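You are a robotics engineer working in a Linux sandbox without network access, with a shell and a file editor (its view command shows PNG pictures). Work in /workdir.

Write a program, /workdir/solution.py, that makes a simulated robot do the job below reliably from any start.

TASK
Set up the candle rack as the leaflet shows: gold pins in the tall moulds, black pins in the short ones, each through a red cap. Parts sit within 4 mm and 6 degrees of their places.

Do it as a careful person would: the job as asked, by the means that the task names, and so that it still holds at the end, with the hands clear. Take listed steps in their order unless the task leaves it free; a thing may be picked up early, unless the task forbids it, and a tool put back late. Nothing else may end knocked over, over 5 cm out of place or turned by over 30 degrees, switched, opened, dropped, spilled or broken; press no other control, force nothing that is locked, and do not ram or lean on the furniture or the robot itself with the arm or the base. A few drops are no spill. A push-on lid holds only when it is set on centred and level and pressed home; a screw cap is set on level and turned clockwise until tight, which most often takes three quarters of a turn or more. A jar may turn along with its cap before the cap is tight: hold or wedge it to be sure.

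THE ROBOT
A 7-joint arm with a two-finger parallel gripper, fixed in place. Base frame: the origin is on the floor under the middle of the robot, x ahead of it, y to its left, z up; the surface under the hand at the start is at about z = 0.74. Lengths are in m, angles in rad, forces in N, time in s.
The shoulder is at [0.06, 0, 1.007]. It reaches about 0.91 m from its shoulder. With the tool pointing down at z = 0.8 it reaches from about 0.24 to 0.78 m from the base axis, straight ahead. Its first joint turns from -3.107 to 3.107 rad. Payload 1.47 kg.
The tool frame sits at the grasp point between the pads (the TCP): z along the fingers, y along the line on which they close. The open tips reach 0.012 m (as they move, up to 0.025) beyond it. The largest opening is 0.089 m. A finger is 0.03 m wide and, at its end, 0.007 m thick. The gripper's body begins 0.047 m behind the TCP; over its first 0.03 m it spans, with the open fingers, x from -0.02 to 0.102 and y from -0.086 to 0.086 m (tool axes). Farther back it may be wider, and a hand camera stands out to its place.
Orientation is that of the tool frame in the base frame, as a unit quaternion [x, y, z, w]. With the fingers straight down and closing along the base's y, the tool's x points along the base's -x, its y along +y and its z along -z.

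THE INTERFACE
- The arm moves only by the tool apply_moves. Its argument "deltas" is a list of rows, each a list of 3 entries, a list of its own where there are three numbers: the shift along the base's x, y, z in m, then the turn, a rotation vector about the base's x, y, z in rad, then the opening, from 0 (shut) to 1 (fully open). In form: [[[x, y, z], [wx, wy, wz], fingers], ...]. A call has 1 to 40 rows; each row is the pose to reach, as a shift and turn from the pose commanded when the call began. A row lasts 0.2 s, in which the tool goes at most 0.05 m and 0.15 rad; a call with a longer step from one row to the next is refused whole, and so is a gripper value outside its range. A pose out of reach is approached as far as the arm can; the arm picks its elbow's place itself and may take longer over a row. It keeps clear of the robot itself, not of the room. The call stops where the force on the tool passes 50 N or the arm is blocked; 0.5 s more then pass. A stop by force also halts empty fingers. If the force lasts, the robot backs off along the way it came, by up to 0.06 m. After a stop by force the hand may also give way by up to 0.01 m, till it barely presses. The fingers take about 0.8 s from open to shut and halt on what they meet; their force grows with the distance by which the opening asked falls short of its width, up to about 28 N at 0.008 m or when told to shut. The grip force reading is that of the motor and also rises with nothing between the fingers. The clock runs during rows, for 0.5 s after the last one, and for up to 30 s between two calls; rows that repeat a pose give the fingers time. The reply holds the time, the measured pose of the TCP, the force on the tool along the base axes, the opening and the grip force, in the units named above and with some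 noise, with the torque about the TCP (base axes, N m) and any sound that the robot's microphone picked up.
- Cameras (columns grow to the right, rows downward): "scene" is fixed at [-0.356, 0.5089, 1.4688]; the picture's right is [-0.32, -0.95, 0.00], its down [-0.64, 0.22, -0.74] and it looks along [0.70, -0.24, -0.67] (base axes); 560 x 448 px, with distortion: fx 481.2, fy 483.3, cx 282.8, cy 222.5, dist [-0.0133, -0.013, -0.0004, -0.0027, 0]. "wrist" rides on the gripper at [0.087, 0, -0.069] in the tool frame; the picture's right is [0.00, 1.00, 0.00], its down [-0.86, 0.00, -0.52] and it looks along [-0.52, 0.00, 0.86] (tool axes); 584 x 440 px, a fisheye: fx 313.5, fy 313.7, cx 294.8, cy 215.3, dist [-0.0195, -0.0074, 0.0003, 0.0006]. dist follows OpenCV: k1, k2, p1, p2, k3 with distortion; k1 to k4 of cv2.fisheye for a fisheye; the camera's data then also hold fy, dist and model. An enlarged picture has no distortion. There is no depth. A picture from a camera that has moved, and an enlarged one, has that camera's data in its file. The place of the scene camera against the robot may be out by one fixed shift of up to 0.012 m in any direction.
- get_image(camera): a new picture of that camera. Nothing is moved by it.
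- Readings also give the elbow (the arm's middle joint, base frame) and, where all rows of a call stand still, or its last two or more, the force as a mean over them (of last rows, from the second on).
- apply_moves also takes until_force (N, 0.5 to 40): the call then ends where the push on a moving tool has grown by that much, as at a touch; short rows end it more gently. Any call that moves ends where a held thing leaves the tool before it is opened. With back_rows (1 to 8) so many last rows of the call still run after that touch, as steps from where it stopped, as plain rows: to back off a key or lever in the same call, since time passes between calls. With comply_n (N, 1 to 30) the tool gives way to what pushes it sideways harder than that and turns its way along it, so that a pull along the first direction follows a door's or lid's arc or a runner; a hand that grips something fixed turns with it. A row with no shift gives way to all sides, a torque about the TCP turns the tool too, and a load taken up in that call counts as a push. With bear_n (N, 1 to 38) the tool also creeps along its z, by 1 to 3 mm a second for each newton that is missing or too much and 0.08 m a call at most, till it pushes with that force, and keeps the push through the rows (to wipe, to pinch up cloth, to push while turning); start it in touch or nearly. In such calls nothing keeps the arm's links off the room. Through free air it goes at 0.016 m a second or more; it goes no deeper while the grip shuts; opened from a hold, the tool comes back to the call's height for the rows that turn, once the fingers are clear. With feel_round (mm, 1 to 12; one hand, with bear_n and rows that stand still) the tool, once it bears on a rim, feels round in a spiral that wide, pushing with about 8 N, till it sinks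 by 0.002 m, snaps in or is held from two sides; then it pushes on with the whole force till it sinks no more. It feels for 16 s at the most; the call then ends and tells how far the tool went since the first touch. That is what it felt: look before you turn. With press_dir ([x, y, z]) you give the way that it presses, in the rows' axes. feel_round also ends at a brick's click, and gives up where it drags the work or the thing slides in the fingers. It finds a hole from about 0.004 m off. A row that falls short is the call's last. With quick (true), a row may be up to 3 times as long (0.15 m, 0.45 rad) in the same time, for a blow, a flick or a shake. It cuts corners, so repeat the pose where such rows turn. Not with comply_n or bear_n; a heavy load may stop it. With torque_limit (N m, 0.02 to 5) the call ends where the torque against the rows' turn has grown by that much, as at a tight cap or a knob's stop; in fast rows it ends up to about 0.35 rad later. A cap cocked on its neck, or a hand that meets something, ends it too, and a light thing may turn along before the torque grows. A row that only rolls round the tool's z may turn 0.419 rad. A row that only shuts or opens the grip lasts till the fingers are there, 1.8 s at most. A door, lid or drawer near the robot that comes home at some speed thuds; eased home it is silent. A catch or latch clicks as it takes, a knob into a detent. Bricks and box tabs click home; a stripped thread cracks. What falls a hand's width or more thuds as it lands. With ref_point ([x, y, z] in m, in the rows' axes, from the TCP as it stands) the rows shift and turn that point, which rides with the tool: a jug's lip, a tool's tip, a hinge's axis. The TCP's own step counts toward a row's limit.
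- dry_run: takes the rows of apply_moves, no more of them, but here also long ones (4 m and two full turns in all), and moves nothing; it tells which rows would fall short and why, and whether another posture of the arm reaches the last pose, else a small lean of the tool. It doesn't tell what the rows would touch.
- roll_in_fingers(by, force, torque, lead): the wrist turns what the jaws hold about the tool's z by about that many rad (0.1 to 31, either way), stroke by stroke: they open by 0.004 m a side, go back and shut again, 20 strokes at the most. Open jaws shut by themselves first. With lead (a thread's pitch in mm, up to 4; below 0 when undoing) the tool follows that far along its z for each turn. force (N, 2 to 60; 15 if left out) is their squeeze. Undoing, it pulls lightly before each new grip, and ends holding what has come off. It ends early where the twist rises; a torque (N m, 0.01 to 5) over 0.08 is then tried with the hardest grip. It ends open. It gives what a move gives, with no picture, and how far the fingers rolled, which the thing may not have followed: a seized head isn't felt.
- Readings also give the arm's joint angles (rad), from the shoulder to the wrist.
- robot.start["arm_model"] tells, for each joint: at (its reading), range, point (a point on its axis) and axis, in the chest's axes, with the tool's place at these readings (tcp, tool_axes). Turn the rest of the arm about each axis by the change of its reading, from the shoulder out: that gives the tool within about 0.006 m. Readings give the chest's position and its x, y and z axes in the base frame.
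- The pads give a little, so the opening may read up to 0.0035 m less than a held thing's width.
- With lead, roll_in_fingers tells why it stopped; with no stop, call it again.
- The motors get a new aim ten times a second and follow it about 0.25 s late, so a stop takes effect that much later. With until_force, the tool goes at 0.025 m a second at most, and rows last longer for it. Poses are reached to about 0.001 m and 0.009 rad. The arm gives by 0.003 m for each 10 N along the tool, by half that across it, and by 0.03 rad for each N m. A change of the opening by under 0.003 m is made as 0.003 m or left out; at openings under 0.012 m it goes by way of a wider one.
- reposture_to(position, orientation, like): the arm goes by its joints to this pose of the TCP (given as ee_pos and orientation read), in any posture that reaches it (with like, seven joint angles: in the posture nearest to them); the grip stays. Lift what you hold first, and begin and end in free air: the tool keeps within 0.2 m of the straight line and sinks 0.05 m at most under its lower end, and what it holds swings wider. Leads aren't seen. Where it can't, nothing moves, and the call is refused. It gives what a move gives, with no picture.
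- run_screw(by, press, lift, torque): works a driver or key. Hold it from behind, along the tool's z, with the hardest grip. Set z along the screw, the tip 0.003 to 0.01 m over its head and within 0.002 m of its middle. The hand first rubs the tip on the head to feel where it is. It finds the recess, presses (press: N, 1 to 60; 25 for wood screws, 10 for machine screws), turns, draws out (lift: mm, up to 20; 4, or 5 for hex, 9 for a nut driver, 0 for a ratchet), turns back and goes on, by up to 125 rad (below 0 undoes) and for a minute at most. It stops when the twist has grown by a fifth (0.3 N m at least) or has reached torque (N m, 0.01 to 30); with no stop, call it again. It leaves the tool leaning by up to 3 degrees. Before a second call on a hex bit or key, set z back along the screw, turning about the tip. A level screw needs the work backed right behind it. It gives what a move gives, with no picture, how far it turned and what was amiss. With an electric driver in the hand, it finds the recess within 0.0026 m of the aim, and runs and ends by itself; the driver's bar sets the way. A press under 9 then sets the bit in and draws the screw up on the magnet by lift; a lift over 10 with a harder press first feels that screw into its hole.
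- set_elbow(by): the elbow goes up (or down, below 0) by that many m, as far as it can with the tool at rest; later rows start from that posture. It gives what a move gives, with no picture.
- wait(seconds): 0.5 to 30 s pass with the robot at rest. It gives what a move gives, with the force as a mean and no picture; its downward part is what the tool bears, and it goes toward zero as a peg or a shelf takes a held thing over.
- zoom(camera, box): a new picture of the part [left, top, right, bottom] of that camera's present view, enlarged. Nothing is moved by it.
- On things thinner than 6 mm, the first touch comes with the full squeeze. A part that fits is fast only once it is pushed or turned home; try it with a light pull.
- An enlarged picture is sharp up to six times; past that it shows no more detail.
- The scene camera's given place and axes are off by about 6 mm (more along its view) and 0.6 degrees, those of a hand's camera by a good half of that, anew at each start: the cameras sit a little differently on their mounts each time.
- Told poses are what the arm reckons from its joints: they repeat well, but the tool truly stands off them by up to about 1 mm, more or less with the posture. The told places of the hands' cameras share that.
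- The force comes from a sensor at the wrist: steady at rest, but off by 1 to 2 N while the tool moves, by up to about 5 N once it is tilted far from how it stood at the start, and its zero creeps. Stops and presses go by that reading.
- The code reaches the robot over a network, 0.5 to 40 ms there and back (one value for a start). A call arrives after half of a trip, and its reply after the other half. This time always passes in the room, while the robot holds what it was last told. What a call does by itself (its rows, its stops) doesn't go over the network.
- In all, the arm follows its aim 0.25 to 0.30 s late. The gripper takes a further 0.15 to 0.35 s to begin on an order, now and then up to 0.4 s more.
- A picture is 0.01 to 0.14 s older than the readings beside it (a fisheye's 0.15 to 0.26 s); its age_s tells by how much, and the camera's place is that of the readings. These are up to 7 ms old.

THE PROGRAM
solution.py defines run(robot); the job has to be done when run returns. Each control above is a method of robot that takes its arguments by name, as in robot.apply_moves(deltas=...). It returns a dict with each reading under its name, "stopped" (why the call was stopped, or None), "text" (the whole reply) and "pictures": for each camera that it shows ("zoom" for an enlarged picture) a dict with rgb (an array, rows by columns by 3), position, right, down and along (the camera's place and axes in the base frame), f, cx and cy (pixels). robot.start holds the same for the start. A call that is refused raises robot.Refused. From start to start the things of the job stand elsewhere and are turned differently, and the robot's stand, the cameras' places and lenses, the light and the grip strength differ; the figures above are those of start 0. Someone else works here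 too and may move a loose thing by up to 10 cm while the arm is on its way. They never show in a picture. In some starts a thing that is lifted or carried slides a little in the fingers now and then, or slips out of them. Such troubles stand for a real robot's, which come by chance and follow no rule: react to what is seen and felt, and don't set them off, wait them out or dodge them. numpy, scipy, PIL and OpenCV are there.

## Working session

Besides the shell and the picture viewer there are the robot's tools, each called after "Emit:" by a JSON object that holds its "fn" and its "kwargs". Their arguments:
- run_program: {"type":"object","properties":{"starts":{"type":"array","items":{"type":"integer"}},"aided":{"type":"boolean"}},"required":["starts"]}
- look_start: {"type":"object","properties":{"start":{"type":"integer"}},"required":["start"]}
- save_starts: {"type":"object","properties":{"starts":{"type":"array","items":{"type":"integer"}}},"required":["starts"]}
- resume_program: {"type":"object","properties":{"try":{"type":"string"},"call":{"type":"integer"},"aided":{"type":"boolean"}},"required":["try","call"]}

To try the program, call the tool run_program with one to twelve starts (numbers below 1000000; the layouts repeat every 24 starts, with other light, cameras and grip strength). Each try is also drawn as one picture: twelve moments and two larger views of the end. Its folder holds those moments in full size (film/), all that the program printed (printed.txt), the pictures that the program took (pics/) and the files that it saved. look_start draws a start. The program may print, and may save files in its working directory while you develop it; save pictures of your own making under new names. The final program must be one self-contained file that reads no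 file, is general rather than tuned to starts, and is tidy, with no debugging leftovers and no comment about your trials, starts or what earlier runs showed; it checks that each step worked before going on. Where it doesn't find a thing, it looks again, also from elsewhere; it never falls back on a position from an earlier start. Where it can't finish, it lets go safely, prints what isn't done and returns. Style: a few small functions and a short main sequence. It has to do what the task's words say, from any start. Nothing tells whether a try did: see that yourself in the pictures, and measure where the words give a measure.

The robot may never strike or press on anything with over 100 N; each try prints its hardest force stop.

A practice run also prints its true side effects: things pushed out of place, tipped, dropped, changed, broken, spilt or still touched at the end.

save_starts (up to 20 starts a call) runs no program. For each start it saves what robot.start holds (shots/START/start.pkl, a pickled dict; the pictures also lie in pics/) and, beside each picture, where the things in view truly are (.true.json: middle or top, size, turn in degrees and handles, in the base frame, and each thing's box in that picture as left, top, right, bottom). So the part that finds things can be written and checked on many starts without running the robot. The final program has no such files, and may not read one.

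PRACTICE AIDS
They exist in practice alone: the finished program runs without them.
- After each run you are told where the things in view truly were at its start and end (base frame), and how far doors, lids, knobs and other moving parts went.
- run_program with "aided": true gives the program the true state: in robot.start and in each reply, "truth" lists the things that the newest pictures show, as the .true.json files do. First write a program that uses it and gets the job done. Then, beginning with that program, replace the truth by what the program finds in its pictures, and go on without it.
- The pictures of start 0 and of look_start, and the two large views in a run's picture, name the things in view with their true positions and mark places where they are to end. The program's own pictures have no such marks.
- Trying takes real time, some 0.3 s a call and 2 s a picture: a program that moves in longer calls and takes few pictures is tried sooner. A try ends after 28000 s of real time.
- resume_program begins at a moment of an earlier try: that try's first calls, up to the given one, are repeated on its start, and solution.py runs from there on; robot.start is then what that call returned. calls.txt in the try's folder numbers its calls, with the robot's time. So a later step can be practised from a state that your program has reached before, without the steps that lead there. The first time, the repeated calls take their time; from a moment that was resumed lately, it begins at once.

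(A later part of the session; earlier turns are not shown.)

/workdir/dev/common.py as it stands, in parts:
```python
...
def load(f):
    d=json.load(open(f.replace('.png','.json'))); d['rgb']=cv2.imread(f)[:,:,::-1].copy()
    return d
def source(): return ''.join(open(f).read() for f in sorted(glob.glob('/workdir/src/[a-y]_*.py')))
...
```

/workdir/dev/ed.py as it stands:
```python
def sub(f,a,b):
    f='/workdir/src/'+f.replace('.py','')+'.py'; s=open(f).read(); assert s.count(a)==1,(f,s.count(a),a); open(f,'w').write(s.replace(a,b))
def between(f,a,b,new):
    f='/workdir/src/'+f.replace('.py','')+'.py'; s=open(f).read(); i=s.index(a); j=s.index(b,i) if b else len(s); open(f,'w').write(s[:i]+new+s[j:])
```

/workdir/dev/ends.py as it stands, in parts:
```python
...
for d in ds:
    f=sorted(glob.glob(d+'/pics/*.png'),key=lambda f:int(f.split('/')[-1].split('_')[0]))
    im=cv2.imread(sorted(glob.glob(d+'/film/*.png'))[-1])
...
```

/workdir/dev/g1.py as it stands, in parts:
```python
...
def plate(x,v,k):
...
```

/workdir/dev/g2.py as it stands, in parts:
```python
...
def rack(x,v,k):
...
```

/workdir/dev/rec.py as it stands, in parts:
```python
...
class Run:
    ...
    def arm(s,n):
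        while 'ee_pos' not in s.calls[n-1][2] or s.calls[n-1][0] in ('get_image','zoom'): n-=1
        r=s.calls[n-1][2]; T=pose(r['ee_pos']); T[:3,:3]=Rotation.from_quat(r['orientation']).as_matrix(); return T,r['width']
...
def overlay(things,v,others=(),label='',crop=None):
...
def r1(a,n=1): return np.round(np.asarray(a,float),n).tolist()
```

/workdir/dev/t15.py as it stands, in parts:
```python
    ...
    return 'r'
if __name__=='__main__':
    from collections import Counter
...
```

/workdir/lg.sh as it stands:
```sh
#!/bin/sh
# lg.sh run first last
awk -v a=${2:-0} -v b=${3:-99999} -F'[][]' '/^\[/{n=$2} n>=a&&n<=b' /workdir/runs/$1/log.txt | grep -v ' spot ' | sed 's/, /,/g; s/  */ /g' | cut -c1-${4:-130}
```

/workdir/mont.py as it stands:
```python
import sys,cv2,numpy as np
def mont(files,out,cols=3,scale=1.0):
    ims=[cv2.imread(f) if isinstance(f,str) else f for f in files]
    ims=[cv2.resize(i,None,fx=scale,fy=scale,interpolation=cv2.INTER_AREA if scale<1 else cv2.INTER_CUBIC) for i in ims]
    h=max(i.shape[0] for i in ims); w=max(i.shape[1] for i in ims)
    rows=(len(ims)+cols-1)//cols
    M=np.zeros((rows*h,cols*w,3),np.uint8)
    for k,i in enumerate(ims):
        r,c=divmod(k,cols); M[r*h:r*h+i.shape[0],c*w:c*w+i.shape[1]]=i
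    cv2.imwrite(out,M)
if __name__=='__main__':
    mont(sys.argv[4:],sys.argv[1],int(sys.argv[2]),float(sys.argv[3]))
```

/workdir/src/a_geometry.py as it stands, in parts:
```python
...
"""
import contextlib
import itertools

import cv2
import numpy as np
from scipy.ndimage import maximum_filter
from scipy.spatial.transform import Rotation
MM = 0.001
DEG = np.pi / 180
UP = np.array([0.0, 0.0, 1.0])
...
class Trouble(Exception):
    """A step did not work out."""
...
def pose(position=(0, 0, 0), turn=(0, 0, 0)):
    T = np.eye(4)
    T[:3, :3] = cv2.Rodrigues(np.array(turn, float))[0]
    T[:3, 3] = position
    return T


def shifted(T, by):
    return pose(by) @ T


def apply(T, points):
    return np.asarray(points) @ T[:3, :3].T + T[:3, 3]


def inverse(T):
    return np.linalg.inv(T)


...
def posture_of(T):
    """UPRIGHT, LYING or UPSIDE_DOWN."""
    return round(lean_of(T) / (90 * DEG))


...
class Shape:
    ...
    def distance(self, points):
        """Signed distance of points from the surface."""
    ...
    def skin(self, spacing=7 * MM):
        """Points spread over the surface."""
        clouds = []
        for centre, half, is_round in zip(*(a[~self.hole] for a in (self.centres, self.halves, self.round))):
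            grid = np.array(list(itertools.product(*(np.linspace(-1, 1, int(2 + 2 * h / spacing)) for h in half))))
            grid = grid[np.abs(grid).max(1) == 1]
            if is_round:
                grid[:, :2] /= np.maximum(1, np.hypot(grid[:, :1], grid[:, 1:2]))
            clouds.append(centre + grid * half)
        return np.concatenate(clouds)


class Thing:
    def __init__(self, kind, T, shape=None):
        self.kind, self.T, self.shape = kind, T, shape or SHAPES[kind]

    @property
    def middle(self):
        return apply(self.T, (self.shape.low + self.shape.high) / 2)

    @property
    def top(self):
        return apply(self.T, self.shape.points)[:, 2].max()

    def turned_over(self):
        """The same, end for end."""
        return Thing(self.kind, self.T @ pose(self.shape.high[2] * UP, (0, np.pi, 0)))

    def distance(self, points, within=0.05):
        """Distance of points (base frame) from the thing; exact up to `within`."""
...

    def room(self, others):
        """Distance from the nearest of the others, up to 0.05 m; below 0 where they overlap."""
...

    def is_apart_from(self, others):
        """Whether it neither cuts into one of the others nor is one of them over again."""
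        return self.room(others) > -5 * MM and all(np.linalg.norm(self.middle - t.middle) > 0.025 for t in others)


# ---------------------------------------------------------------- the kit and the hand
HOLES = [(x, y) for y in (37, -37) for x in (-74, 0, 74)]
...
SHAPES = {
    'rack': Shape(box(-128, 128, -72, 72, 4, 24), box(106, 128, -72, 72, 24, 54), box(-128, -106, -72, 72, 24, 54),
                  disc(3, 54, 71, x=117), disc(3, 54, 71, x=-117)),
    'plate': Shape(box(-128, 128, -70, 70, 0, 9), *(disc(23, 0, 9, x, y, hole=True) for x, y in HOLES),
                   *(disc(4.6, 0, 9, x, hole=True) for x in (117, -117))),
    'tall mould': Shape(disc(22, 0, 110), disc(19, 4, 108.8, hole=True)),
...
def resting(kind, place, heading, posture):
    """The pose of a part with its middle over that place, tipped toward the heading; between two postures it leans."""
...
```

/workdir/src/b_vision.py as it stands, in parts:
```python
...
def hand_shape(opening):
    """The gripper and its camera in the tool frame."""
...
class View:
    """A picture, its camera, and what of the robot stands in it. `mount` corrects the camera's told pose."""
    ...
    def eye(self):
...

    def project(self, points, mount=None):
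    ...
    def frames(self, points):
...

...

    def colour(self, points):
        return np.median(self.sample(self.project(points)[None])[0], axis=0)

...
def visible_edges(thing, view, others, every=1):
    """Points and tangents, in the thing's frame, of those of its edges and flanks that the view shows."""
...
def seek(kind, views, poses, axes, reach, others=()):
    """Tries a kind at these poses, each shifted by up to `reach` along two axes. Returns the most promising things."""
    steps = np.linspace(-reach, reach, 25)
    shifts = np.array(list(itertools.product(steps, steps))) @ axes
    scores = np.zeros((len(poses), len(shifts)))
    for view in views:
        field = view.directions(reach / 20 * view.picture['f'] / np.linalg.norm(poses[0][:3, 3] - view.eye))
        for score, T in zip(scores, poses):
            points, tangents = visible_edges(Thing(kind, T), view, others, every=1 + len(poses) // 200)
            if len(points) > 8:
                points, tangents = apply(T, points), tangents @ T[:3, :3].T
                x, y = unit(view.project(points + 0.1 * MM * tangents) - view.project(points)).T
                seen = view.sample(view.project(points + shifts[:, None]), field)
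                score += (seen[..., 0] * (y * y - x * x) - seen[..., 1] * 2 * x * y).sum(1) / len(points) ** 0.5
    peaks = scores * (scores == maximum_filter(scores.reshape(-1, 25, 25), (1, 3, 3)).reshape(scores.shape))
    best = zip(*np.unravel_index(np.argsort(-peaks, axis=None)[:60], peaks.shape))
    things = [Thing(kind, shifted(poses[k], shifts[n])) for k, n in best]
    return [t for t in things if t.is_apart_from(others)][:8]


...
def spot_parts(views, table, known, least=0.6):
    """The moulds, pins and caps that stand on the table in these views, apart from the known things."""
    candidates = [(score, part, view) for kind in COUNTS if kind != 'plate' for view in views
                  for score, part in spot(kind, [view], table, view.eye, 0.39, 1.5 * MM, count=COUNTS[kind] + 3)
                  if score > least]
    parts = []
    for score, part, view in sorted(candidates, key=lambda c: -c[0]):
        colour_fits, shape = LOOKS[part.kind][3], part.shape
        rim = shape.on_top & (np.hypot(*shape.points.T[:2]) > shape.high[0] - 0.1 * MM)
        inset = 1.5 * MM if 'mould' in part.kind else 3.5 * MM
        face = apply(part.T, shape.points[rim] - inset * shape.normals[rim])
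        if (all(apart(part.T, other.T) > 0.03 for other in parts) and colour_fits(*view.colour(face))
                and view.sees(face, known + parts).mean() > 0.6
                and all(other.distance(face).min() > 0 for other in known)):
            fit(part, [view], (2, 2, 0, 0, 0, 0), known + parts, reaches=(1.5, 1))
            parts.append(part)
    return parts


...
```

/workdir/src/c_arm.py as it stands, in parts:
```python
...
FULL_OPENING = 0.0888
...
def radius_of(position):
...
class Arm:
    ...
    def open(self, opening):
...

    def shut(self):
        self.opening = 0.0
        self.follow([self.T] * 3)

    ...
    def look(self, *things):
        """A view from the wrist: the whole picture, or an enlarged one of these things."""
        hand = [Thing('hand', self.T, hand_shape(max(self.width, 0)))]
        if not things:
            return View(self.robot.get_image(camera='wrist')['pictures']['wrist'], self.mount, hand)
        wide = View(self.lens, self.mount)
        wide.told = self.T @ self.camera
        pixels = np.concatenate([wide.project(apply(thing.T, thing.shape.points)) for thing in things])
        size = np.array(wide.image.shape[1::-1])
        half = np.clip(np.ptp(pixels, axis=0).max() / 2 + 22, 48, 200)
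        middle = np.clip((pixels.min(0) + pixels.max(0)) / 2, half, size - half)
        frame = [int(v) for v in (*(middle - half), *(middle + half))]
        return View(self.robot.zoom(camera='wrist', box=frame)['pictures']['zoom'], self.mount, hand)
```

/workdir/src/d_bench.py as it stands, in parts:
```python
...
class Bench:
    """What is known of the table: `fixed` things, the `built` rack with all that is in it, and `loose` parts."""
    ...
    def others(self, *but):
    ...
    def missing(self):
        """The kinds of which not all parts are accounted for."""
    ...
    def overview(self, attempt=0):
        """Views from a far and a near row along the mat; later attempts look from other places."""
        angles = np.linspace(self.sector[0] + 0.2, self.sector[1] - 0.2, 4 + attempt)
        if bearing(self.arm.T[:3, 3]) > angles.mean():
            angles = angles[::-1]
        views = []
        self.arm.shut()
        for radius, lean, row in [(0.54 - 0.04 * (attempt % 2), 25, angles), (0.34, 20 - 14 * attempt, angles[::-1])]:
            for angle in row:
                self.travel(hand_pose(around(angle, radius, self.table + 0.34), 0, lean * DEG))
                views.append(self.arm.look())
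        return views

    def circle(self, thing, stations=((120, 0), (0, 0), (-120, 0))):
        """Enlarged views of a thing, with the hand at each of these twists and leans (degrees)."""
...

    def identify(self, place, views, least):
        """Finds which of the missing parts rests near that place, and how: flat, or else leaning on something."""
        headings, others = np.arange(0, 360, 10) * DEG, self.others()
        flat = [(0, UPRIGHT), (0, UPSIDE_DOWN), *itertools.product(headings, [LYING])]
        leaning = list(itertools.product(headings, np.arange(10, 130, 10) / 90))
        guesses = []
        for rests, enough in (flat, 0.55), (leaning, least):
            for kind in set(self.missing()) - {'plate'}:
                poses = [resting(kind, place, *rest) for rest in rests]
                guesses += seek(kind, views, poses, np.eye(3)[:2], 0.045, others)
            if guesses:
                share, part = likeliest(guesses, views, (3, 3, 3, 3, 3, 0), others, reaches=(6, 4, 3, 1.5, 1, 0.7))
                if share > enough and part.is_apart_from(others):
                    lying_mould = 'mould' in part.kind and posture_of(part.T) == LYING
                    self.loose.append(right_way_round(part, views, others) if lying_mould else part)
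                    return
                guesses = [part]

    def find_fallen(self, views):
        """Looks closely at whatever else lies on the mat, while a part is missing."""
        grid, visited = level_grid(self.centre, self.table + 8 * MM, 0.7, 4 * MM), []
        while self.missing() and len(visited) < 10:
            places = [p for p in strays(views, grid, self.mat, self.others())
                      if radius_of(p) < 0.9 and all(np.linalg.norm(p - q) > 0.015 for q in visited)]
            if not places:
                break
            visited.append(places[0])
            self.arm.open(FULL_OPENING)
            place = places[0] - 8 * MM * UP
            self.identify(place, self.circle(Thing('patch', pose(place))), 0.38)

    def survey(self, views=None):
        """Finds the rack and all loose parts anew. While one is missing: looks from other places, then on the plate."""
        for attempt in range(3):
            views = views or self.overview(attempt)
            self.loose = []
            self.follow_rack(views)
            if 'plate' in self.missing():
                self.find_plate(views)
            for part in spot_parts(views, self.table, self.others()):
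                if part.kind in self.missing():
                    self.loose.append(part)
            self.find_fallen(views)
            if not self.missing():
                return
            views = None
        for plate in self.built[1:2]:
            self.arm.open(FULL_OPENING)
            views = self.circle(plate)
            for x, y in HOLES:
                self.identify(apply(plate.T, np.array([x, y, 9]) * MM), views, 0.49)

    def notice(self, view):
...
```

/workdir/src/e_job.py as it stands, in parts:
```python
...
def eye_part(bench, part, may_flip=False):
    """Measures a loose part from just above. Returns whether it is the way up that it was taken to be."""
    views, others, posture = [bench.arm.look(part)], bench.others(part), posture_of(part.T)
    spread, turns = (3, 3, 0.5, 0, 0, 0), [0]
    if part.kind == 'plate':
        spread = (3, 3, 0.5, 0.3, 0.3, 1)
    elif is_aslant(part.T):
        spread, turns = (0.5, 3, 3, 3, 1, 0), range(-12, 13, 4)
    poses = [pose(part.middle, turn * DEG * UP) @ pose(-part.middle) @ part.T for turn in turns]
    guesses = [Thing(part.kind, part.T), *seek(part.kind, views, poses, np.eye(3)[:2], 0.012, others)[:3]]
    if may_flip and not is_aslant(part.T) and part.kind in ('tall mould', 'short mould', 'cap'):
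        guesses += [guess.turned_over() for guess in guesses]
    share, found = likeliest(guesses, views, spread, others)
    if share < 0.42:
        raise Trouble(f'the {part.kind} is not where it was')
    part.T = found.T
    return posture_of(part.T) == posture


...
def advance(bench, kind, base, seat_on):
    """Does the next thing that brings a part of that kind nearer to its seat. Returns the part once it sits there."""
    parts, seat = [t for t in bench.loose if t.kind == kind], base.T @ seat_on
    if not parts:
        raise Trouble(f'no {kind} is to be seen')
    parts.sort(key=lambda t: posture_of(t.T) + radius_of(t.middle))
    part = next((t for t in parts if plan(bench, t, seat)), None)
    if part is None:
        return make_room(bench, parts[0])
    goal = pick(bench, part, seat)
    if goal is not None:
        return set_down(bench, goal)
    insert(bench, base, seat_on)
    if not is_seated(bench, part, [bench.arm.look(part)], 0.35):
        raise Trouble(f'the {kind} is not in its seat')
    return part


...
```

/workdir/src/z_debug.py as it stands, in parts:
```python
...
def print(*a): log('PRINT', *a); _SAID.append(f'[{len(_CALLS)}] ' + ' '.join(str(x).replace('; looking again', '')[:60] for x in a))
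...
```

```bash
cd /workdir; ./lg.sh 029_start22 168 226 150 | grep -v bring; echo; sed -n 168,330p runs/028_start22/calls.txt | awk '{printf "%s %s %s; ", $1,$2,substr($4,1,5)}'; echo; ls runs/028_start22/pics | grep png | sort -n | sed -n 50,130p | tr '\n' ' '
```

```text
[170] fit L_eye_part short mould q0.88 m85 d [0.2,0.2,-0.4] [0.0,0.0,0.0] at [126.6,653.4,775.5] rival short mould m59
[172] lower 32.5 free moved [-0.4,0.3,-33.1] F [0.2,0.6,0.3] w 0.058
[173] held twist 6 lean 0 w 0.0439 
[177] fit L_measure_grip short mould q0.75 m60 d [-0.7,-0.2,-0.1] [0.1,0.6,-0.0] at [525.3,205.7,854.4] 
[177] fit measure_grip short mould q0.72 d [-0.3,-0.2,0.0] [0.1,0.5,-0.0] at [525.6,205.8,854.6]
[177] fit eye_seat plate q0.79 d [0.1,0.1,-0.2] [0.0,0.0,-0.1] at [499.8,285.3,798.8]
[181] lower 45.5 hit moved [0.7,0.4,-41.0] F [0.2,0.4,0.5] w 0.0439
[184] fit is_seated short mould q0.95 d [0.7,0.2,0.2] [0.0,0.0,0.0] at [525.6,207.0,800.6]
[184] PICK gold pin at [666.1,195.3,804.9] r 0.637
[188] fit L_eye_part gold pin q0.83 m73 d [-0.6,-0.3,0.0] [0.0,0.0,0.0] at [665.6,194.9,804.9] 
[190] lower 23.4 free moved [0.1,0.8,-23.3] F [0.1,0.5,0.1] w 0.0304
[191] held twist -2 lean 0 w 0.0039 
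[194] fit L_measure_grip gold pin q0.72 m45 d [0.8,-0.0,2.1] [-0.2,0.4,-0.0] at [472.6,363.3,949.5] 
[194] fit measure_grip gold pin q0.80 d [-1.0,-0.1,0.0] [-0.2,-0.0,0.0] at [472.8,363.4,951.1]
[194] fit eye_seat tall mould q0.81 d [0.4,-0.6,-0.1] [0.0,0.0,0.0] at [475.3,364.0,819.2]
[201] lower 112.4 hit moved [-0.0,1.2,-107.9] F [-0.1,0.7,0.5] w 0.0039
[204] fit is_seated gold pin q0.68 d [0.0,0.2,-0.0] [0.0,0.0,0.0] at [475.2,364.1,833.2]
[204] PICK gold pin at [732.2,63.5,804.9] r 0.675
[208] fit L_eye_part gold pin q0.78 m64 d [0.0,-0.0,0.0] [0.0,0.0,0.0] at [731.2,63.5,804.9] 
[210] lower 22.7 free moved [0.1,0.0,-23.3] F [0.1,0.5,0.5] w 0.0299
[211] held twist -5 lean 0 w 0.0039 
[214] fit L_measure_grip gold pin q0.75 m48 d [-0.4,-0.1,-1.0] [-0.2,-0.1,0.0] at [526.2,310.9,952.4] 
[214] fit measure_grip gold pin q0.82 d [-0.5,-0.1,0.0] [-0.2,0.1,0.0] at [526.3,311.0,952.1]
[214] fit eye_seat tall mould q0.77 d [0.9,-0.2,-0.1] [0.0,0.0,0.0] at [527.2,311.0,819.2]
[221] lower 112.4 hit moved [-0.0,0.3,-107.6] F [0.0,0.8,0.2] w 0.0039
[224] fit is_seated gold pin q0.79 d [-0.2,0.3,0.3] [0.0,0.0,0.0] at [526.9,311.1,833.5]
[224] PICK gold pin at [757.6,-154.6,804.9] r 0.715

168 442.1 get_i; 169 442.1 zoom; 170 444.1 apply; 171 446.1 apply; 172 447.3 apply; 173 448.7 apply; 174 450.5 apply; 175 451.7 apply; 176 453.1 apply; 177 460.8 apply; 178 462.4 apply; 179 464.7 apply; 180 464.7 zoom; 181 467.8 apply; 182 467.8 get_i; 183 469.8 apply; 184 469.8 zoom; 185 471.7 apply; 186 477.2 apply; 187 479.6 apply; 188 486.2 apply; 189 486.2 get_i; 190 486.3 zoom; 191 488.0 apply; 192 495.8 apply; 193 497.3 apply; 194 499.5 apply; 195 499.5 zoom; 196 505.3 apply; 197 505.3 get_i; 198 507.4 apply; 199 507.5 zoom; 200 509.3 apply; 201 515.1 apply; 202 517.2 apply; 203 524.3 apply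; 204 525.8 apply; 205 528.0 apply; 206 534.5 apply; 207 534.5 zoom; 208 540.8 apply; 209 540.8 zoom; 210 547.1 apply; 211 548.0 set_e; 212 548.0 zoom; 213 550.5 apply; 214 557.5 apply; 215 558.4 set_e; 216 558.4 get_i; 217 562.9 apply; 218 562.9 get_i; 219 567.3 apply; 220 567.3 get_i; 221 571.8 apply; 222 571.8 get_i; 223 575.0 apply; 224 575.0 get_i; 225 578.2 apply; 226 578.2 get_i; 227 581.5 apply; 228 581.5 get_i; 229 584.7 apply; 230 585.8 set_e; 231 585.8 get_i; 232 597.9 apply; 233 600.7 apply; 234 600.7 get_i; 235 604.2 apply; 236 604.2 get_i; 237 607.6 apply; 238 607.6 get_i; 239 611.0 apply; 240 611.0 get_i; 241 614.4 apply; 242 615.3 set_e; 243 615.3 get_i; 244 618.1 apply; 245 618.1 get_i; 246 620.7 apply; 247 620.7 get_i; 248 623.3 apply; 249 623.3 get_i; 250 625.9 apply; 251 625.9 get_i; 252 628.5 apply; 253 628.5 get_i; 254 642.0 apply; 255 645.2 apply; 256 646.1 set_e; 257 646.1 get_i; 258 649.3 apply; 259 649.3 get_i; 260 652.5 apply; 261 652.5 get_i; 262 655.7 apply; 263 655.8 get_i; 264 659.0 apply; 265 659.0 get_i; 266 662.2 apply; 267 663.1 set_e; 268 663.1 get_i; 269 666.3 apply; 270 666.3 get_i; 271 668.7 apply; 272 668.7 get_i; 273 671.1 apply; 274 671.1 get_i; 275 673.5 apply; 276 673.6 get_i; 277 676.0 apply; 278 676.0 get_i; 279 678.4 apply; 280 679.3 set_e; 281 679.3 get_i; 282 696.6 apply; 283 704.9 apply; 284 704.9 zoom; 285 711.2 apply; 286 712.1 set_e; 287 712.1 zoom; 288 718.4 apply; 289 719.2 set_e; 290 719.2 zoom; 291 755.8 apply; 292 756.8 set_e; 293 756.8 get_i; 294 758.6 apply; 295 758.7 zoom; 296 760.4 apply; 297 766.2 apply; 298 768.4 apply; 299 777.0 apply; 300 779.4 apply; 301 779.4 get_i; 302 779.4 zoom; 303 781.2 apply; 304 782.4 apply; 305 784.3 apply; 306 785.5 apply; 307 786.9 apply; 308 788.0 apply; 309 789.2 apply; 310 791.0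 apply; 311 792.2 apply; 312 793.6 apply; 313 794.7 apply; 314 795.9 apply; 315 797.0 apply; 316 798.2 apply; 317 799.4 apply; 318 801.2 apply; 319 802.4 apply; 320 803.8 apply; 321 804.9 apply; 322 806.1 apply; 323 808.0 apply; 324 809.2 apply; 325 810.5 apply; 326 810.5 get_i; 327 810.6 zoom; 328 812.3 apply; 329 813.4 apply; 330 814.6 apply; 
202_wrist.png 203_zoom.png 215_zoom.png 217_wrist.png 219_zoom.png 225_wrist.png 226_zoom.png 231_zoom.png 234_wrist.png 236_zoom.png 245_zoom.png 247_zoom.png 250_zoom.png 254_wrist.png 257_wrist.png 259_wrist.png 261_wrist.png 263_wrist.png 265_wrist.png 267_wrist.png 270_wrist.png 274_wrist.png 276_wrist.png 278_wrist.png 280_wrist.png 283_wrist.png 285_wrist.png 287_wrist.png 289_wrist.png 291_wrist.png 293_wrist.png 298_wrist.png 300_wrist.png 302_wrist.png 304_wrist.png 306_wrist.png 309_wrist.png 311_wrist.png 313_wrist.png 315_wrist.png 317_wrist.png 320_wrist.png 323_wrist.png 326_zoom.png 330_zoom.png 333_zoom.png 337_wrist.png 339_zoom.png 345_wrist.png 346_zoom.png 371_wrist.png 372_zoom.png 402_wrist.png 404_wrist.png 406_wrist.png 409_wrist.png 411_wrist.png 414_wrist.png 416_wrist.png 418_wrist.png 422_wrist.png 424_wrist.png 426_wrist.png 428_wrist.png 430_wrist.png 432_wrist.png 434_wrist.png 436_wrist.png 439_wrist.png 441_wrist.png 445_wrist.png 448_wrist.png 450_wrist.png 452_wrist.png 454_wrist.png 456_wrist.png 458_wrist.png 460_wrist.png 462_wrist.png 464_wrist.png 467_wrist.png 
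```

```bash
cd /workdir; python3 - <<'E'
import glob,os,cv2,numpy as np
def pics(run):
    d='runs/'+run
    files=[f for f in sorted(glob.glob(d+'/pics/*.png'),key=lambda f:int(os.path.basename(f).split('_')[0])) if '/000_' not in f]
    calls=[l.split() for l in open(d+'/calls.txt') if l[0].isdigit()]
    ns=[int(c[0]) for c in calls if c[3] in('get_image','zoom')]
    assert len(ns)==len(files),(len(ns),len(files))
    return dict(zip(ns,files))
ims=[]
for run,ns in ('028_start22',(195,207,209,212)),('028_start19',(303,306,315,317)):
    P=pics(run)
    for n in ns:
        im=cv2.imread(P[n]); s=380/max(im.shape[:2]); im=cv2.resize(im,None,fx=s,fy=s,interpolation=cv2.INTER_AREA)
        c=np.zeros((380,380,3),np.uint8); c[:im.shape[0],:im.shape[1]]=im
        cv2.putText(c,f'{run[-2:]} call {n}',(4,18),0,0.6,(0,255,255),2); ims.append(c); print(P[n])
cv2.imwrite('m.png',np.vstack([np.hstack(ims[:4]),np.hstack(ims[4:])]))
E
grep -n "left the\|slip" -r runs/028_start22/calls.txt | head -3; cat runs/028_start22/pics/245_zoom.json | head -c 600
```

```text
runs/028_start22/pics/231_zoom.png
runs/028_start22/pics/245_zoom.png
runs/028_start22/pics/247_zoom.png
runs/028_start22/pics/250_zoom.png
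runs/028_start19/pics/348_wrist.png
runs/028_start19/pics/351_zoom.png
runs/028_start19/pics/360_wrist.png
runs/028_start19/pics/362_wrist.png
{"position": [0.383, 0.3816, 1.0987], "right": [0.4422, 0.8969, -0.0032], "down": [0.768, -0.3768, 0.5179], "along": [0.4633, -0.2315, -0.8554], "f": 1363.0, "cx": 286.0, "cy": 307.0, "age_s": 0.211}
```

View /workdir/m.png

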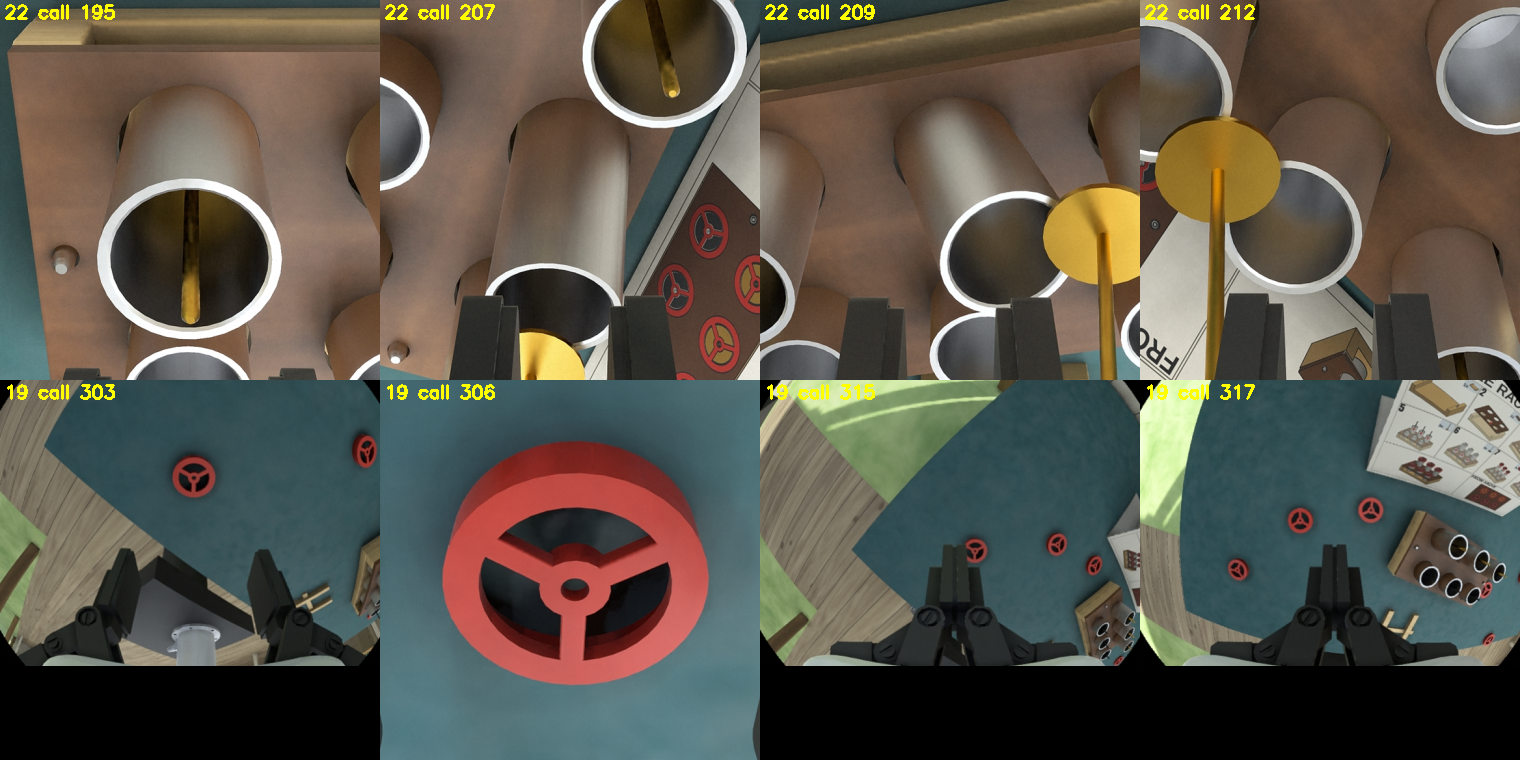

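```bash
cd /workdir; cat > dev/cp.py <<'E'
# cp.py RUN n n n ... : montage of the pictures of these calls
import glob,os,cv2,numpy as np,sys
def pics(run):
    d='/workdir/runs/'+run
    files=[f for f in sorted(glob.glob(d+'/pics/*.png'),key=lambda f:int(os.path.basename(f).split('_')[0])) if '/000_' not in f]
    calls=[l.split() for l in open(d+'/calls.txt') if l[0].isdigit()]
    ns=[int(c[0]) for c in calls if c[3] in('get_image','zoom')]
    return dict(zip(ns[len(ns)-len(files):],files))
if __name__=='__main__':
    P=pics(sys.argv[1]); ims=[]
    for n in map(int,sys.argv[2:]):
        im=cv2.imread(P[n]); s=380/max(im.shape[:2]); im=cv2.resize(im,None,fx=s,fy=s,interpolation=cv2.INTER_AREA)
        c=np.zeros((380,380,3),np.uint8); c[:im.shape[0],:im.shape[1]]=im
        cv2.putText(c,f'call {n}',(4,18),0,0.6,(0,255,255),2); ims.append(c)
    while len(ims)%4: ims.append(np.zeros_like(ims[0]))
    cv2.imwrite('/workdir/m.png',np.vstack([np.hstack(ims[k:k+4]) for k in range(0,len(ims),4)]))
E
python3 dev/cp.py 028_start22 284 287 290 293 295 301 302 327; sed -n 330,365p runs/028_start22/calls.txt | awk '{printf "%s %s %s; ", $1,$2,substr($4,1,5)}'; sed -n 325,350p runs/028_start19/calls.txt | awk '{printf "%s %s %s; ", $1,$2,substr($4,1,5)}'; ./lg.sh 029_start19 303 335 170 | grep -v "set_elbow\|bring" | head
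```

```text
330 814.6 apply; 331 815.8 apply; 332 816.9 apply; 333 818.1 apply; 334 820.0 apply; 335 821.2 apply; 336 822.5 apply; 337 824.4 apply; 338 825.6 apply; 339 827.0 apply; 340 828.1 apply; 341 829.3 apply; 342 831.0 apply; 343 832.1 apply; 344 833.5 apply; 345 834.6 apply; 346 835.8 apply; 347 837.8 apply; 348 838.9 apply; 349 847.7 apply; 350 853.7 apply; 351 855.5 apply; 352 857.6 apply; 353 859.6 apply; 354 863.4 apply; 355 864.2 set_e; 356 864.3 get_i; 357 868.7 apply; 358 868.7 get_i; 359 873.1 apply; 360 873.1 get_i; 361 877.6 apply; 362 878.4 set_e; 363 878.5 get_i; 364 881.6 apply; 365 881.7 get_i; 325 794.7 set_e; 326 794.7 get_i; 327 798.0 apply; 328 798.8 set_e; 329 798.8 get_i; 330 802.0 apply; 331 802.9 set_e; 332 802.9 get_i; 333 813.8 apply; 334 815.3 set_e; 335 815.3 get_i; 336 819.7 apply; 337 822.4 repos; 338 827.2 apply; 339 827.2 zoom; 340 829.2 apply; 341 833.1 apply; 342 835.3 apply; 343 844.0 apply; 344 845.2 apply; 345 845.2 get_i; 346 845.2 zoom; 347 847.8 apply; 348 849.0 apply; 349 856.8 apply; 350 858.8 apply; [303] SURVEY
[325] fit L_follow_rack plate q0.75 m895 d [-0.3,0.3,0.0] [0.0,0.0,0.0] at [543.1,-190.3,798.8] 
[325] surveyed; missing [] []
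[325] PICK cap at [318.2,397.4,746.3] r 0.474
[331] reposture_to [-1.17,-1.43,0.91,1.7,1.3,2.19,-0.92] -> [0.96,-0.26,0.03,1.93,0.01,1.47,-0.01]
[333] fit L_eye_part cap q0.81 m83 d [0.3,-0.3,-0.4] [0.0,0.0,0.0] at [318.6,397.5,745.8] rival cap m1
[335] lower 14.9 free moved [0.3,0.2,-14.9] F [0.6,1.3,0.3] w 0.0665
```

View /workdir/m.png

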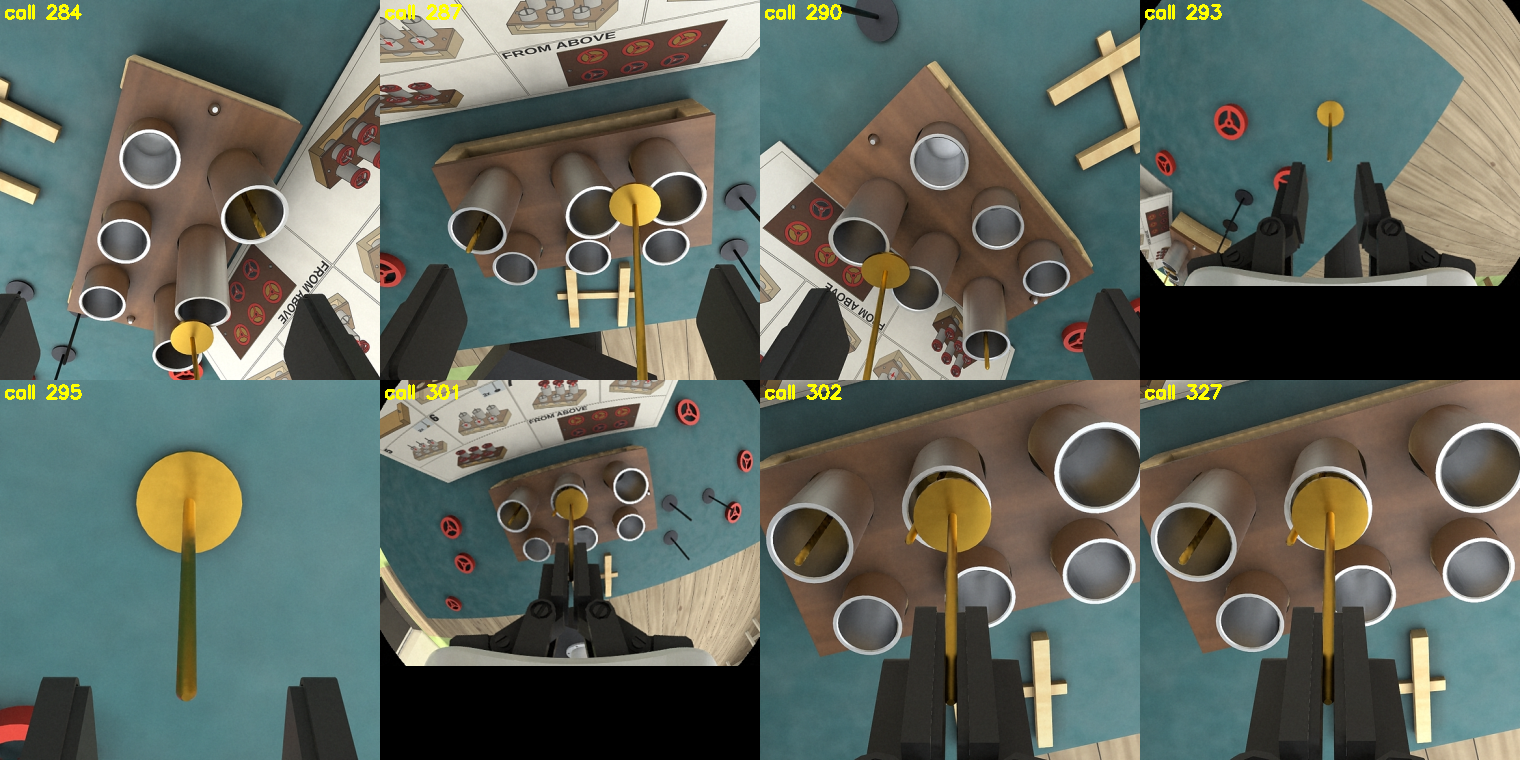

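```bash
cd /workdir; cat dev/stress.py; cat dev/common.py; ls dev; nproc
```

```text
# practice only: drop some parts on purpose, to exercise the recovery
_P = {'plate': .2, 'tall mould': .35, 'short mould': .35, 'gold pin': .45, 'black pin': .45, 'cap': .12}
_RNG, _DROPS = [], []
_insert = insert
def insert(bench, base, seat_on):
    arm, part = bench.arm, bench.arm.held
    if not _RNG: _RNG.append(np.random.default_rng(int(abs(arm.robot.start['ee_pos'][0] * 1e4) + abs(arm.robot.start['pictures']['scene']['f'] * 100)) + SEED))
    rng = _RNG[0]
    if rng.random() < _P[part.kind] and len(_DROPS) < 7 and _DROPS[-1:] != [len(bench.built)]:
        _DROPS.append(len(bench.built))
        tilt = rng.uniform(-1, 1) * {'plate': 4, 'cap': 60, 'gold pin': 25, 'black pin': 25}.get(part.kind, 14) * DEG
        h = rng.uniform(0.07, 0.14) + 0.06 * (part.kind == 'cap')
        up = within_reach(shifted(arm.T, h * UP)); arm.follow(sweep(arm.T, up, 0.02))
        arm.follow(sweep(arm.T, within_reach(arm.T @ pose(turn=(0, tilt, 0)))))
        log('DROP', part.kind, _at(part), 'tilt', round(tilt / DEG)); arm.open(arm.width + 0.03)
        if SEATCHECK:
            arm.rise(0.05); p = Thing(part.kind, base.T @ seat_on); log('ABSENT', is_seated(bench, p, bench.circle(p), 0.5)); arm.travel(hand_pose(around(bearing(arm.T[:3, 3]), 0.3, 1.1)), bench.others(), 1.0)
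        raise Trouble(f'dropped {part.kind}')
    _insert(bench, base, seat_on)
    if SEATCHECK and rng.random() < 0.15: raise Trouble('pretend doubt')
import sys,glob,json,time,pickle,os
sys.path.insert(0,'/workdir'); sys.path.insert(0,'/workdir/dev')
import numpy as np, cv2
from mont import mont
def load(f):
    d=json.load(open(f.replace('.png','.json'))); d['rgb']=cv2.imread(f)[:,:,::-1].copy()
    return d
def source(): return ''.join(open(f).read() for f in sorted(glob.glob('/workdir/src/[a-y]_*.py')))
def truth(s):
    T={}
    for f in glob.glob(f'/workdir/shots/{s%24}/pics/*.true.json'):
        for t in json.load(open(f))['things']: T[tuple(t['centre'])]=t
    return list(T.values())
az.py
cal.pkl
call.py
common.py
cp.py
ed.py
ends.py
force_roll.py
g1.py
g2.py
geo.py
he0.json
j3.py
js.py
lying.pkl
probe_reach.py
rec.py
replay.py
resume.py
states.pkl
stats.py
stress.py
t1.py
t10.py
t11.py
t12.py
t13.py
t14.py
t15.py
t16.py
t17.py
t18.py
t19.py
t2.py
t20.py
t21.py
t3.py
t4.py
t5.py
t6.py
t7.py
t8.py
t9.py
top.py
2
```

```bash
cd /workdir/dev; python3 - <<'E'
from ed import *
sub('a_geometry', """        self.kind, self.T, self.shape = kind, T, shape or SHAPES[kind]
""", """        self.kind, self.T, self.shape = kind, T, shape or SHAPES[kind]
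        self.family = kind.split()[-1]
""")
sub('a_geometry', """    def turned_over(self):
""", """    @property
    def bottom(self):
        return apply(self.T, self.shape.points)[:, 2].min()

    def turned_over(self):
""")
sub('a_geometry', """        return self.room(others) > -5 * MM and all(np.linalg.norm(self.middle - t.middle) > 0.025 for t in others)
""", """        return self.room(others) > -5 * MM and all(np.linalg.norm(self.middle - t.middle) > 0.025
                                                   for t in others if t.family == self.family)
""")
sub('c_arm', """    def shut(self):
        self.opening = 0.0
""", """    def shut(self, opening=0.0):
        self.opening = max(opening, 0.0)
""")
sub('e_job', """    arm.shut()
    if not max(width - 4.5 * MM, MM) < arm.width < width + 3 * MM:
        raise Trouble(f'the fingers did not get the {part.kind}')
    arm.held, arm.grip = part, inverse(arm.T) @ part.T
""", """    arm.shut(width - 12 * MM)  # empty fingers that shut all the way would reach down to the table
    if not max(width - 4.5 * MM, MM) < arm.width < width + 3 * MM:
        raise Trouble(f'the fingers did not get the {part.kind}')
    arm.held, arm.grip, arm.opening = part, inverse(arm.T) @ part.T, 0.0
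""")
sub('e_job', """    parts.sort(key=lambda t: posture_of(t.T) + radius_of(t.middle))
""", """    parts.sort(key=lambda t: (t.bottom < bench.table + 0.018, posture_of(t.T) + radius_of(t.middle)))
""")
sub('d_bench', '''    def identify(self, place, views, least):
        """Finds which of the missing parts rests near that place, and how: flat, or else leaning on something."""
''', '''    def identify(self, places, views, least):
        """Finds which of the missing parts rests near one of the places, and how: flat, or leaning on something."""
''')
sub('d_bench', """            for kind in set(self.missing()) - {'plate'}:
""", """            for kind, place in itertools.product(set(self.missing()) - {'plate'}, places):
""")
sub('d_bench', """            self.identify(place, self.circle(Thing('patch', pose(place))), 0.38)
""", """            self.identify([place], self.circle(Thing('patch', pose(place))), 0.38)

    def find_on_rack(self, plate):
        \"\"\"Looks for a missing part in the holes, on the plate and on top of the moulds.\"\"\"
        places = [apply(plate.T, np.array([x, y, z]) * MM) for x, y in HOLES for z in (-28, 9)]
        places += [apply(t.T, (t.shape.high[2] - 3 * MM) * UP) for t in self.built if t.family == 'mould']
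        self.arm.open(FULL_OPENING)
        self.identify(places, self.circle(Thing('plate', shifted(plate.T, 0.05 * UP))), 0.49)
""")
sub('d_bench', """        for plate in self.built[1:2]:
            self.arm.open(FULL_OPENING)
            views = self.circle(plate)
            for x, y in HOLES:
                self.identify(apply(plate.T, np.array([x, y, 9]) * MM), views, 0.49)
""", """        if len(self.built) > 1:
            self.find_on_rack(self.built[1])
""")
sub('d_bench', "then on the plate.", "then on the rack.")
sub('d_bench', "lying_mould = 'mould' in part.kind and", "lying_mould = part.family == 'mould' and")
sub('b_vision', "if 'mould' in part.kind else", "if part.family == 'mould' else")
sub('e_job', "part.kind in ('tall mould', 'short mould', 'cap')", "part.family in ('mould', 'cap')")
E
cat > t22.py <<'E'
from common import *
exec(source())
from cp import pics
import rec
P=pics('028_start22'); mount=np.load('/workdir/runs/029_start22/mount.npy')
S=pickle.load(open('/workdir/runs/029_start22/states.pkl','rb'))[204]
cam=None
def view(n):
    p=load(P[n]); v=View(p,mount)
    st,_=pickle.load(open('/workdir/runs/029_start22/calls.pkl','rb'))
    T0=pose(st['ee_pos']); T0[:3,:3]=Rotation.from_quat(st['orientation']).as_matrix()
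    w=dict(st['pictures']['wrist']); w['rgb']=np.zeros((4,4,3),np.uint8)
    cam=inverse(T0)@View(w,mount).told
    v.hand=[Thing('hand',v.told@inverse(cam),hand_shape(FULL_OPENING))]; return v
b=Bench.__new__(Bench); b.table=S['table']
for g in('fixed','built','loose'): setattr(b,g,[Thing(k,T) for k,T in S[g]])
b.loose.pop(S['part'])
class A:
    def open(s,o): pass
b.arm=A()
calls=[l.split() for l in open('/workdir/runs/028_start22/calls.txt') if l[0].isdigit()]
zs=[int(c[0]) for c in calls if c[3]=='zoom']
trip=[(a,b_,c) for a,b_,c in zip(zs,zs[1:],zs[2:]) if c-a<8 and a>280]
print(trip)
_l=likeliest
def likeliest(th,*a,**k):
    q,f=_l(th,*a,**k); print('  ',len(th),'guesses',f.kind,round(q,2),rec.r1(f.middle/MM),rec.r1(f.T[:3,2],2)); return q,f
ims=[]
for t in trip[:3]:
    views=[view(n) for n in t]; b.circle=lambda *a:views; n=len(b.loose); t0=time.time()
    b.find_on_rack(b.built[1]); print(t,len(b.loose)-n,round(time.time()-t0))
    if len(b.loose)>n:
        f=b.loose.pop(); ims+=[rec.overlay([f],v,b.others(),str(t)) for v in views]
mont(ims,'/workdir/m.png',3,0.7)
E
python3 t22.py
```

```text
Still running in the background as job /tmp/bash_jobs.1000/05a7cd80a5bf (pid 7982).
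```

```bash
sleep 60; cat /tmp/bash_jobs.1000/05a7cd80a5bf/stdout /tmp/bash_jobs.1000/05a7cd80a5bf/stderr; top -bn1 | head -12
```

```text
top - 02:05:21 up 10:34,  0 users,  load average: 1.06, 0.97, 0.77
Tasks: 82 total, 2 running, 80 sleep, 0 d-sleep, 0 stopped, 0 zombie
%Cpu(s): 50.0 us,  0.0 sy,  0.0 ni, 45.2 id,  0.0 wa,  0.0 hi,  0.0 si,  4.8 st 
MiB Mem :   3984.7 total,   3452.5 free,    484.3 used,    305.3 buff/cache     
MiB Swap:      0.0 total,      0.0 free,      0.0 used.   3500.4 avail Mem 

  PID USER      PR  NI    VIRT    RES    SHR S  %CPU  %MEM     TIME+ COMMAND
 7986 agent     20   0  529588 145172  48880 R  94.0   3.6  10:49.43 python3.13
 7411 root      20   0       0      0      0 I   4.9   0.0   0:21.20 kdamond.0
    1 root      10 -10   65940  13708   9968 S   0.0   0.3   3:24.72 process_a+
    2 root      20   0       0      0      0 S   0.0   0.0   0:00.01 kthreadd
    3 root      20   0       0      0      0 S   0.0   0.0   0:00.00 pool_work+
```

```bash
kill -- -$(cat /tmp/bash_jobs.1000/05a7cd80a5bf/pid); cd /workdir/dev; cat > t23.py <<'E'
exec(open('t22.py').read().split('ims=[]')[0])
import cProfile,pstats
views=[view(n) for n in trip[0]]; others=b.others(); print([v.image.shape for v in views])
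place=apply(b.built[1].T,np.array([37,37,77])*MM)
poses=[resting('gold pin',place,h,1) for h in np.arange(0,360,10)*DEG]
pr=cProfile.Profile(); pr.enable(); g=seek('gold pin',views,poses,np.eye(3)[:2],.045,others); q=likeliest(g,views,(3,3,3,3,3,0),others,reaches=(6,4,3,1.5,1,.7)); pr.disable()
pstats.Stats(pr).sort_stats('cumtime').print_stats(12)
E
timeout 200 python3 -u t23.py | cut -c1-150
```

```text
[(284, 287, 290), (424, 427, 429), (427, 429, 433), (567, 569, 572), (569, 572, 576), (715, 717, 719), (717, 719, 723), (719, 723, 725), (723, 725, 72
[(584, 584, 3), (584, 584, 3), (584, 584, 3)]
   8 guesses gold pin 0.29 [555.8, 256.9, 881.0] [0.65, -0.75, -0.15]
         817650 function calls (817450 primitive calls) in 4.694 seconds

   Ordered by: cumulative time
   List reduced from 180 to 12 due to restriction <12>

   ncalls  tottime  percall  cumtime  percall filename:lineno(function)
        1    0.152    0.152    3.773    3.773 <string>:365(seek)
      132    0.050    0.000    3.738    0.028 <string>:298(visible_edges)
      132    0.345    0.003    3.484    0.026 <string>:260(sees)
     4296    0.267    0.000    2.971    0.001 <string>:162(distance)
     4296    0.769    0.000    2.208    0.001 <string>:119(distance)
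    39510    1.652    0.000    1.652    0.000 {method 'reduce' of 'numpy.ufunc' objects}
     4548    0.003    0.000    0.931    0.000 {method 'max' of 'numpy.ndarray' objects}
        1    0.000    0.000    0.921    0.921 <string>:26(likeliest)
        1    0.000    0.000    0.921    0.921 <string>:358(likeliest)
    201/1    0.000    0.000    0.921    0.921 {built-in method builtins.max}
        9    0.000    0.000    0.921    0.102 <string>:360(<genexpr>)
```

```bash
cd /workdir/dev; python3 - <<'E'
from ed import *
sub('b_vision', '''    def colour(self, points):
''', '''    def ranges(self, things):
        """For each pixel, how far away the nearest of the things is."""
        ranges = np.full(self.image.shape[:2], 9, np.float32)
        for thing in things:
            if self.frames(apply(thing.T, thing.shape.points)).any():
                points = apply(thing.T, thing.shape.fine_skin)
                points = points[self.frames(points)]
                columns, rows = np.rint(self.project(points)).astype(int).T
                np.minimum.at(ranges, (rows, columns), np.linalg.norm(points - self.eye, axis=1))
        return minimum_filter(ranges, int(2 + 2 * MM * self.picture['f'] / ranges.min()))

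    def colour(self, points):
''')
sub('a_geometry', "from scipy.ndimage import maximum_filter", "from scipy.ndimage import maximum_filter, minimum_filter")
sub('a_geometry', "import contextlib\n", "import contextlib\nimport functools\n")
sub('a_geometry', '''        return np.concatenate(clouds)
''', '''        return np.concatenate(clouds)

    @functools.cached_property
    def fine_skin(self):
        points = self.skin(2 * MM)
        return points[self.distance(points) < 0.5 * MM]
''')
E
grep -n "def skin" -A12 ../src/a_geometry.py
```

```text
130:    def skin(self, spacing=7 * MM):
131-        """Points spread over the surface."""
132-        clouds = []
133-        for centre, half, is_round in zip(*(a[~self.hole] for a in (self.centres, self.halves, self.round))):
134-            grid = np.array(list(itertools.product(*(np.linspace(-1, 1, int(2 + 2 * h / spacing)) for h in half))))
135-            grid = grid[np.abs(grid).max(1) == 1]
136-            if is_round:
137-                grid[:, :2] /= np.maximum(1, np.hypot(grid[:, :1], grid[:, 1:2]))
138-            clouds.append(centre + grid * half)
139-        return np.concatenate(clouds)
140-
141-    @functools.cached_property
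142-    def fine_skin(self):
```

```bash
cd /workdir/dev; python3 - <<'E'
from ed import *
s=open('/workdir/src/b_vision.py').read(); i=s.index('    def ranges('); j=s.index('    def colour('); open('ranges.txt','w').write(s[i:j])
between('b_vision','    def ranges(','    def colour(','')
sub('a_geometry', "from scipy.ndimage import maximum_filter, minimum_filter", "from scipy.ndimage import maximum_filter")
sub('a_geometry', "import functools\n", "")
between('a_geometry','''
    @functools.cached_property''','''

class Thing''','')
sub('b_vision',"visible_edges(Thing(kind, T), view, others, every=1 + len(poses) // 200)","visible_edges(Thing(kind, T), view, (), every=1 + len(poses) // 200)")
E
diff ../src/a_geometry.py ../old/src_027/a_geometry.py
sed -i 's/for t in trip\[:3\]/for t in [trip[0],trip[1]]/' t22.py; timeout 560 python3 -u t22.py | cut -c1-200
```

```text
144d143
<         self.family = kind.split()[-1]
154,157d152
<     @property
<     def bottom(self):
<         return apply(self.T, self.shape.points)[:, 2].min()
< 
177,178c172
<         return self.room(others) > -5 * MM and all(np.linalg.norm(self.middle - t.middle) > 0.025
<                                                    for t in others if t.family == self.family)
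---
>         return self.room(others) > -5 * MM and all(np.linalg.norm(self.middle - t.middle) > 0.025 for t in others)
[(284, 287, 290), (424, 427, 429), (427, 429, 433), (567, 569, 572), (569, 572, 576), (715, 717, 719), (717, 719, 723), (719, 723, 725), (723, 725, 728), (725, 728, 732), (862, 864, 866), (864, 866, 8
   144 guesses gold pin 0.55 [534.1, 237.9, 776.3] [0.65, 0.76, -0.11]
   145 guesses gold pin 0.64 [553.8, 282.7, 939.6] [-0.13, 0.05, 0.99]
(284, 287, 290) 1 309
   144 guesses gold pin 0.48 [555.5, 216.2, 774.5] [0.77, 0.63, -0.11]
```

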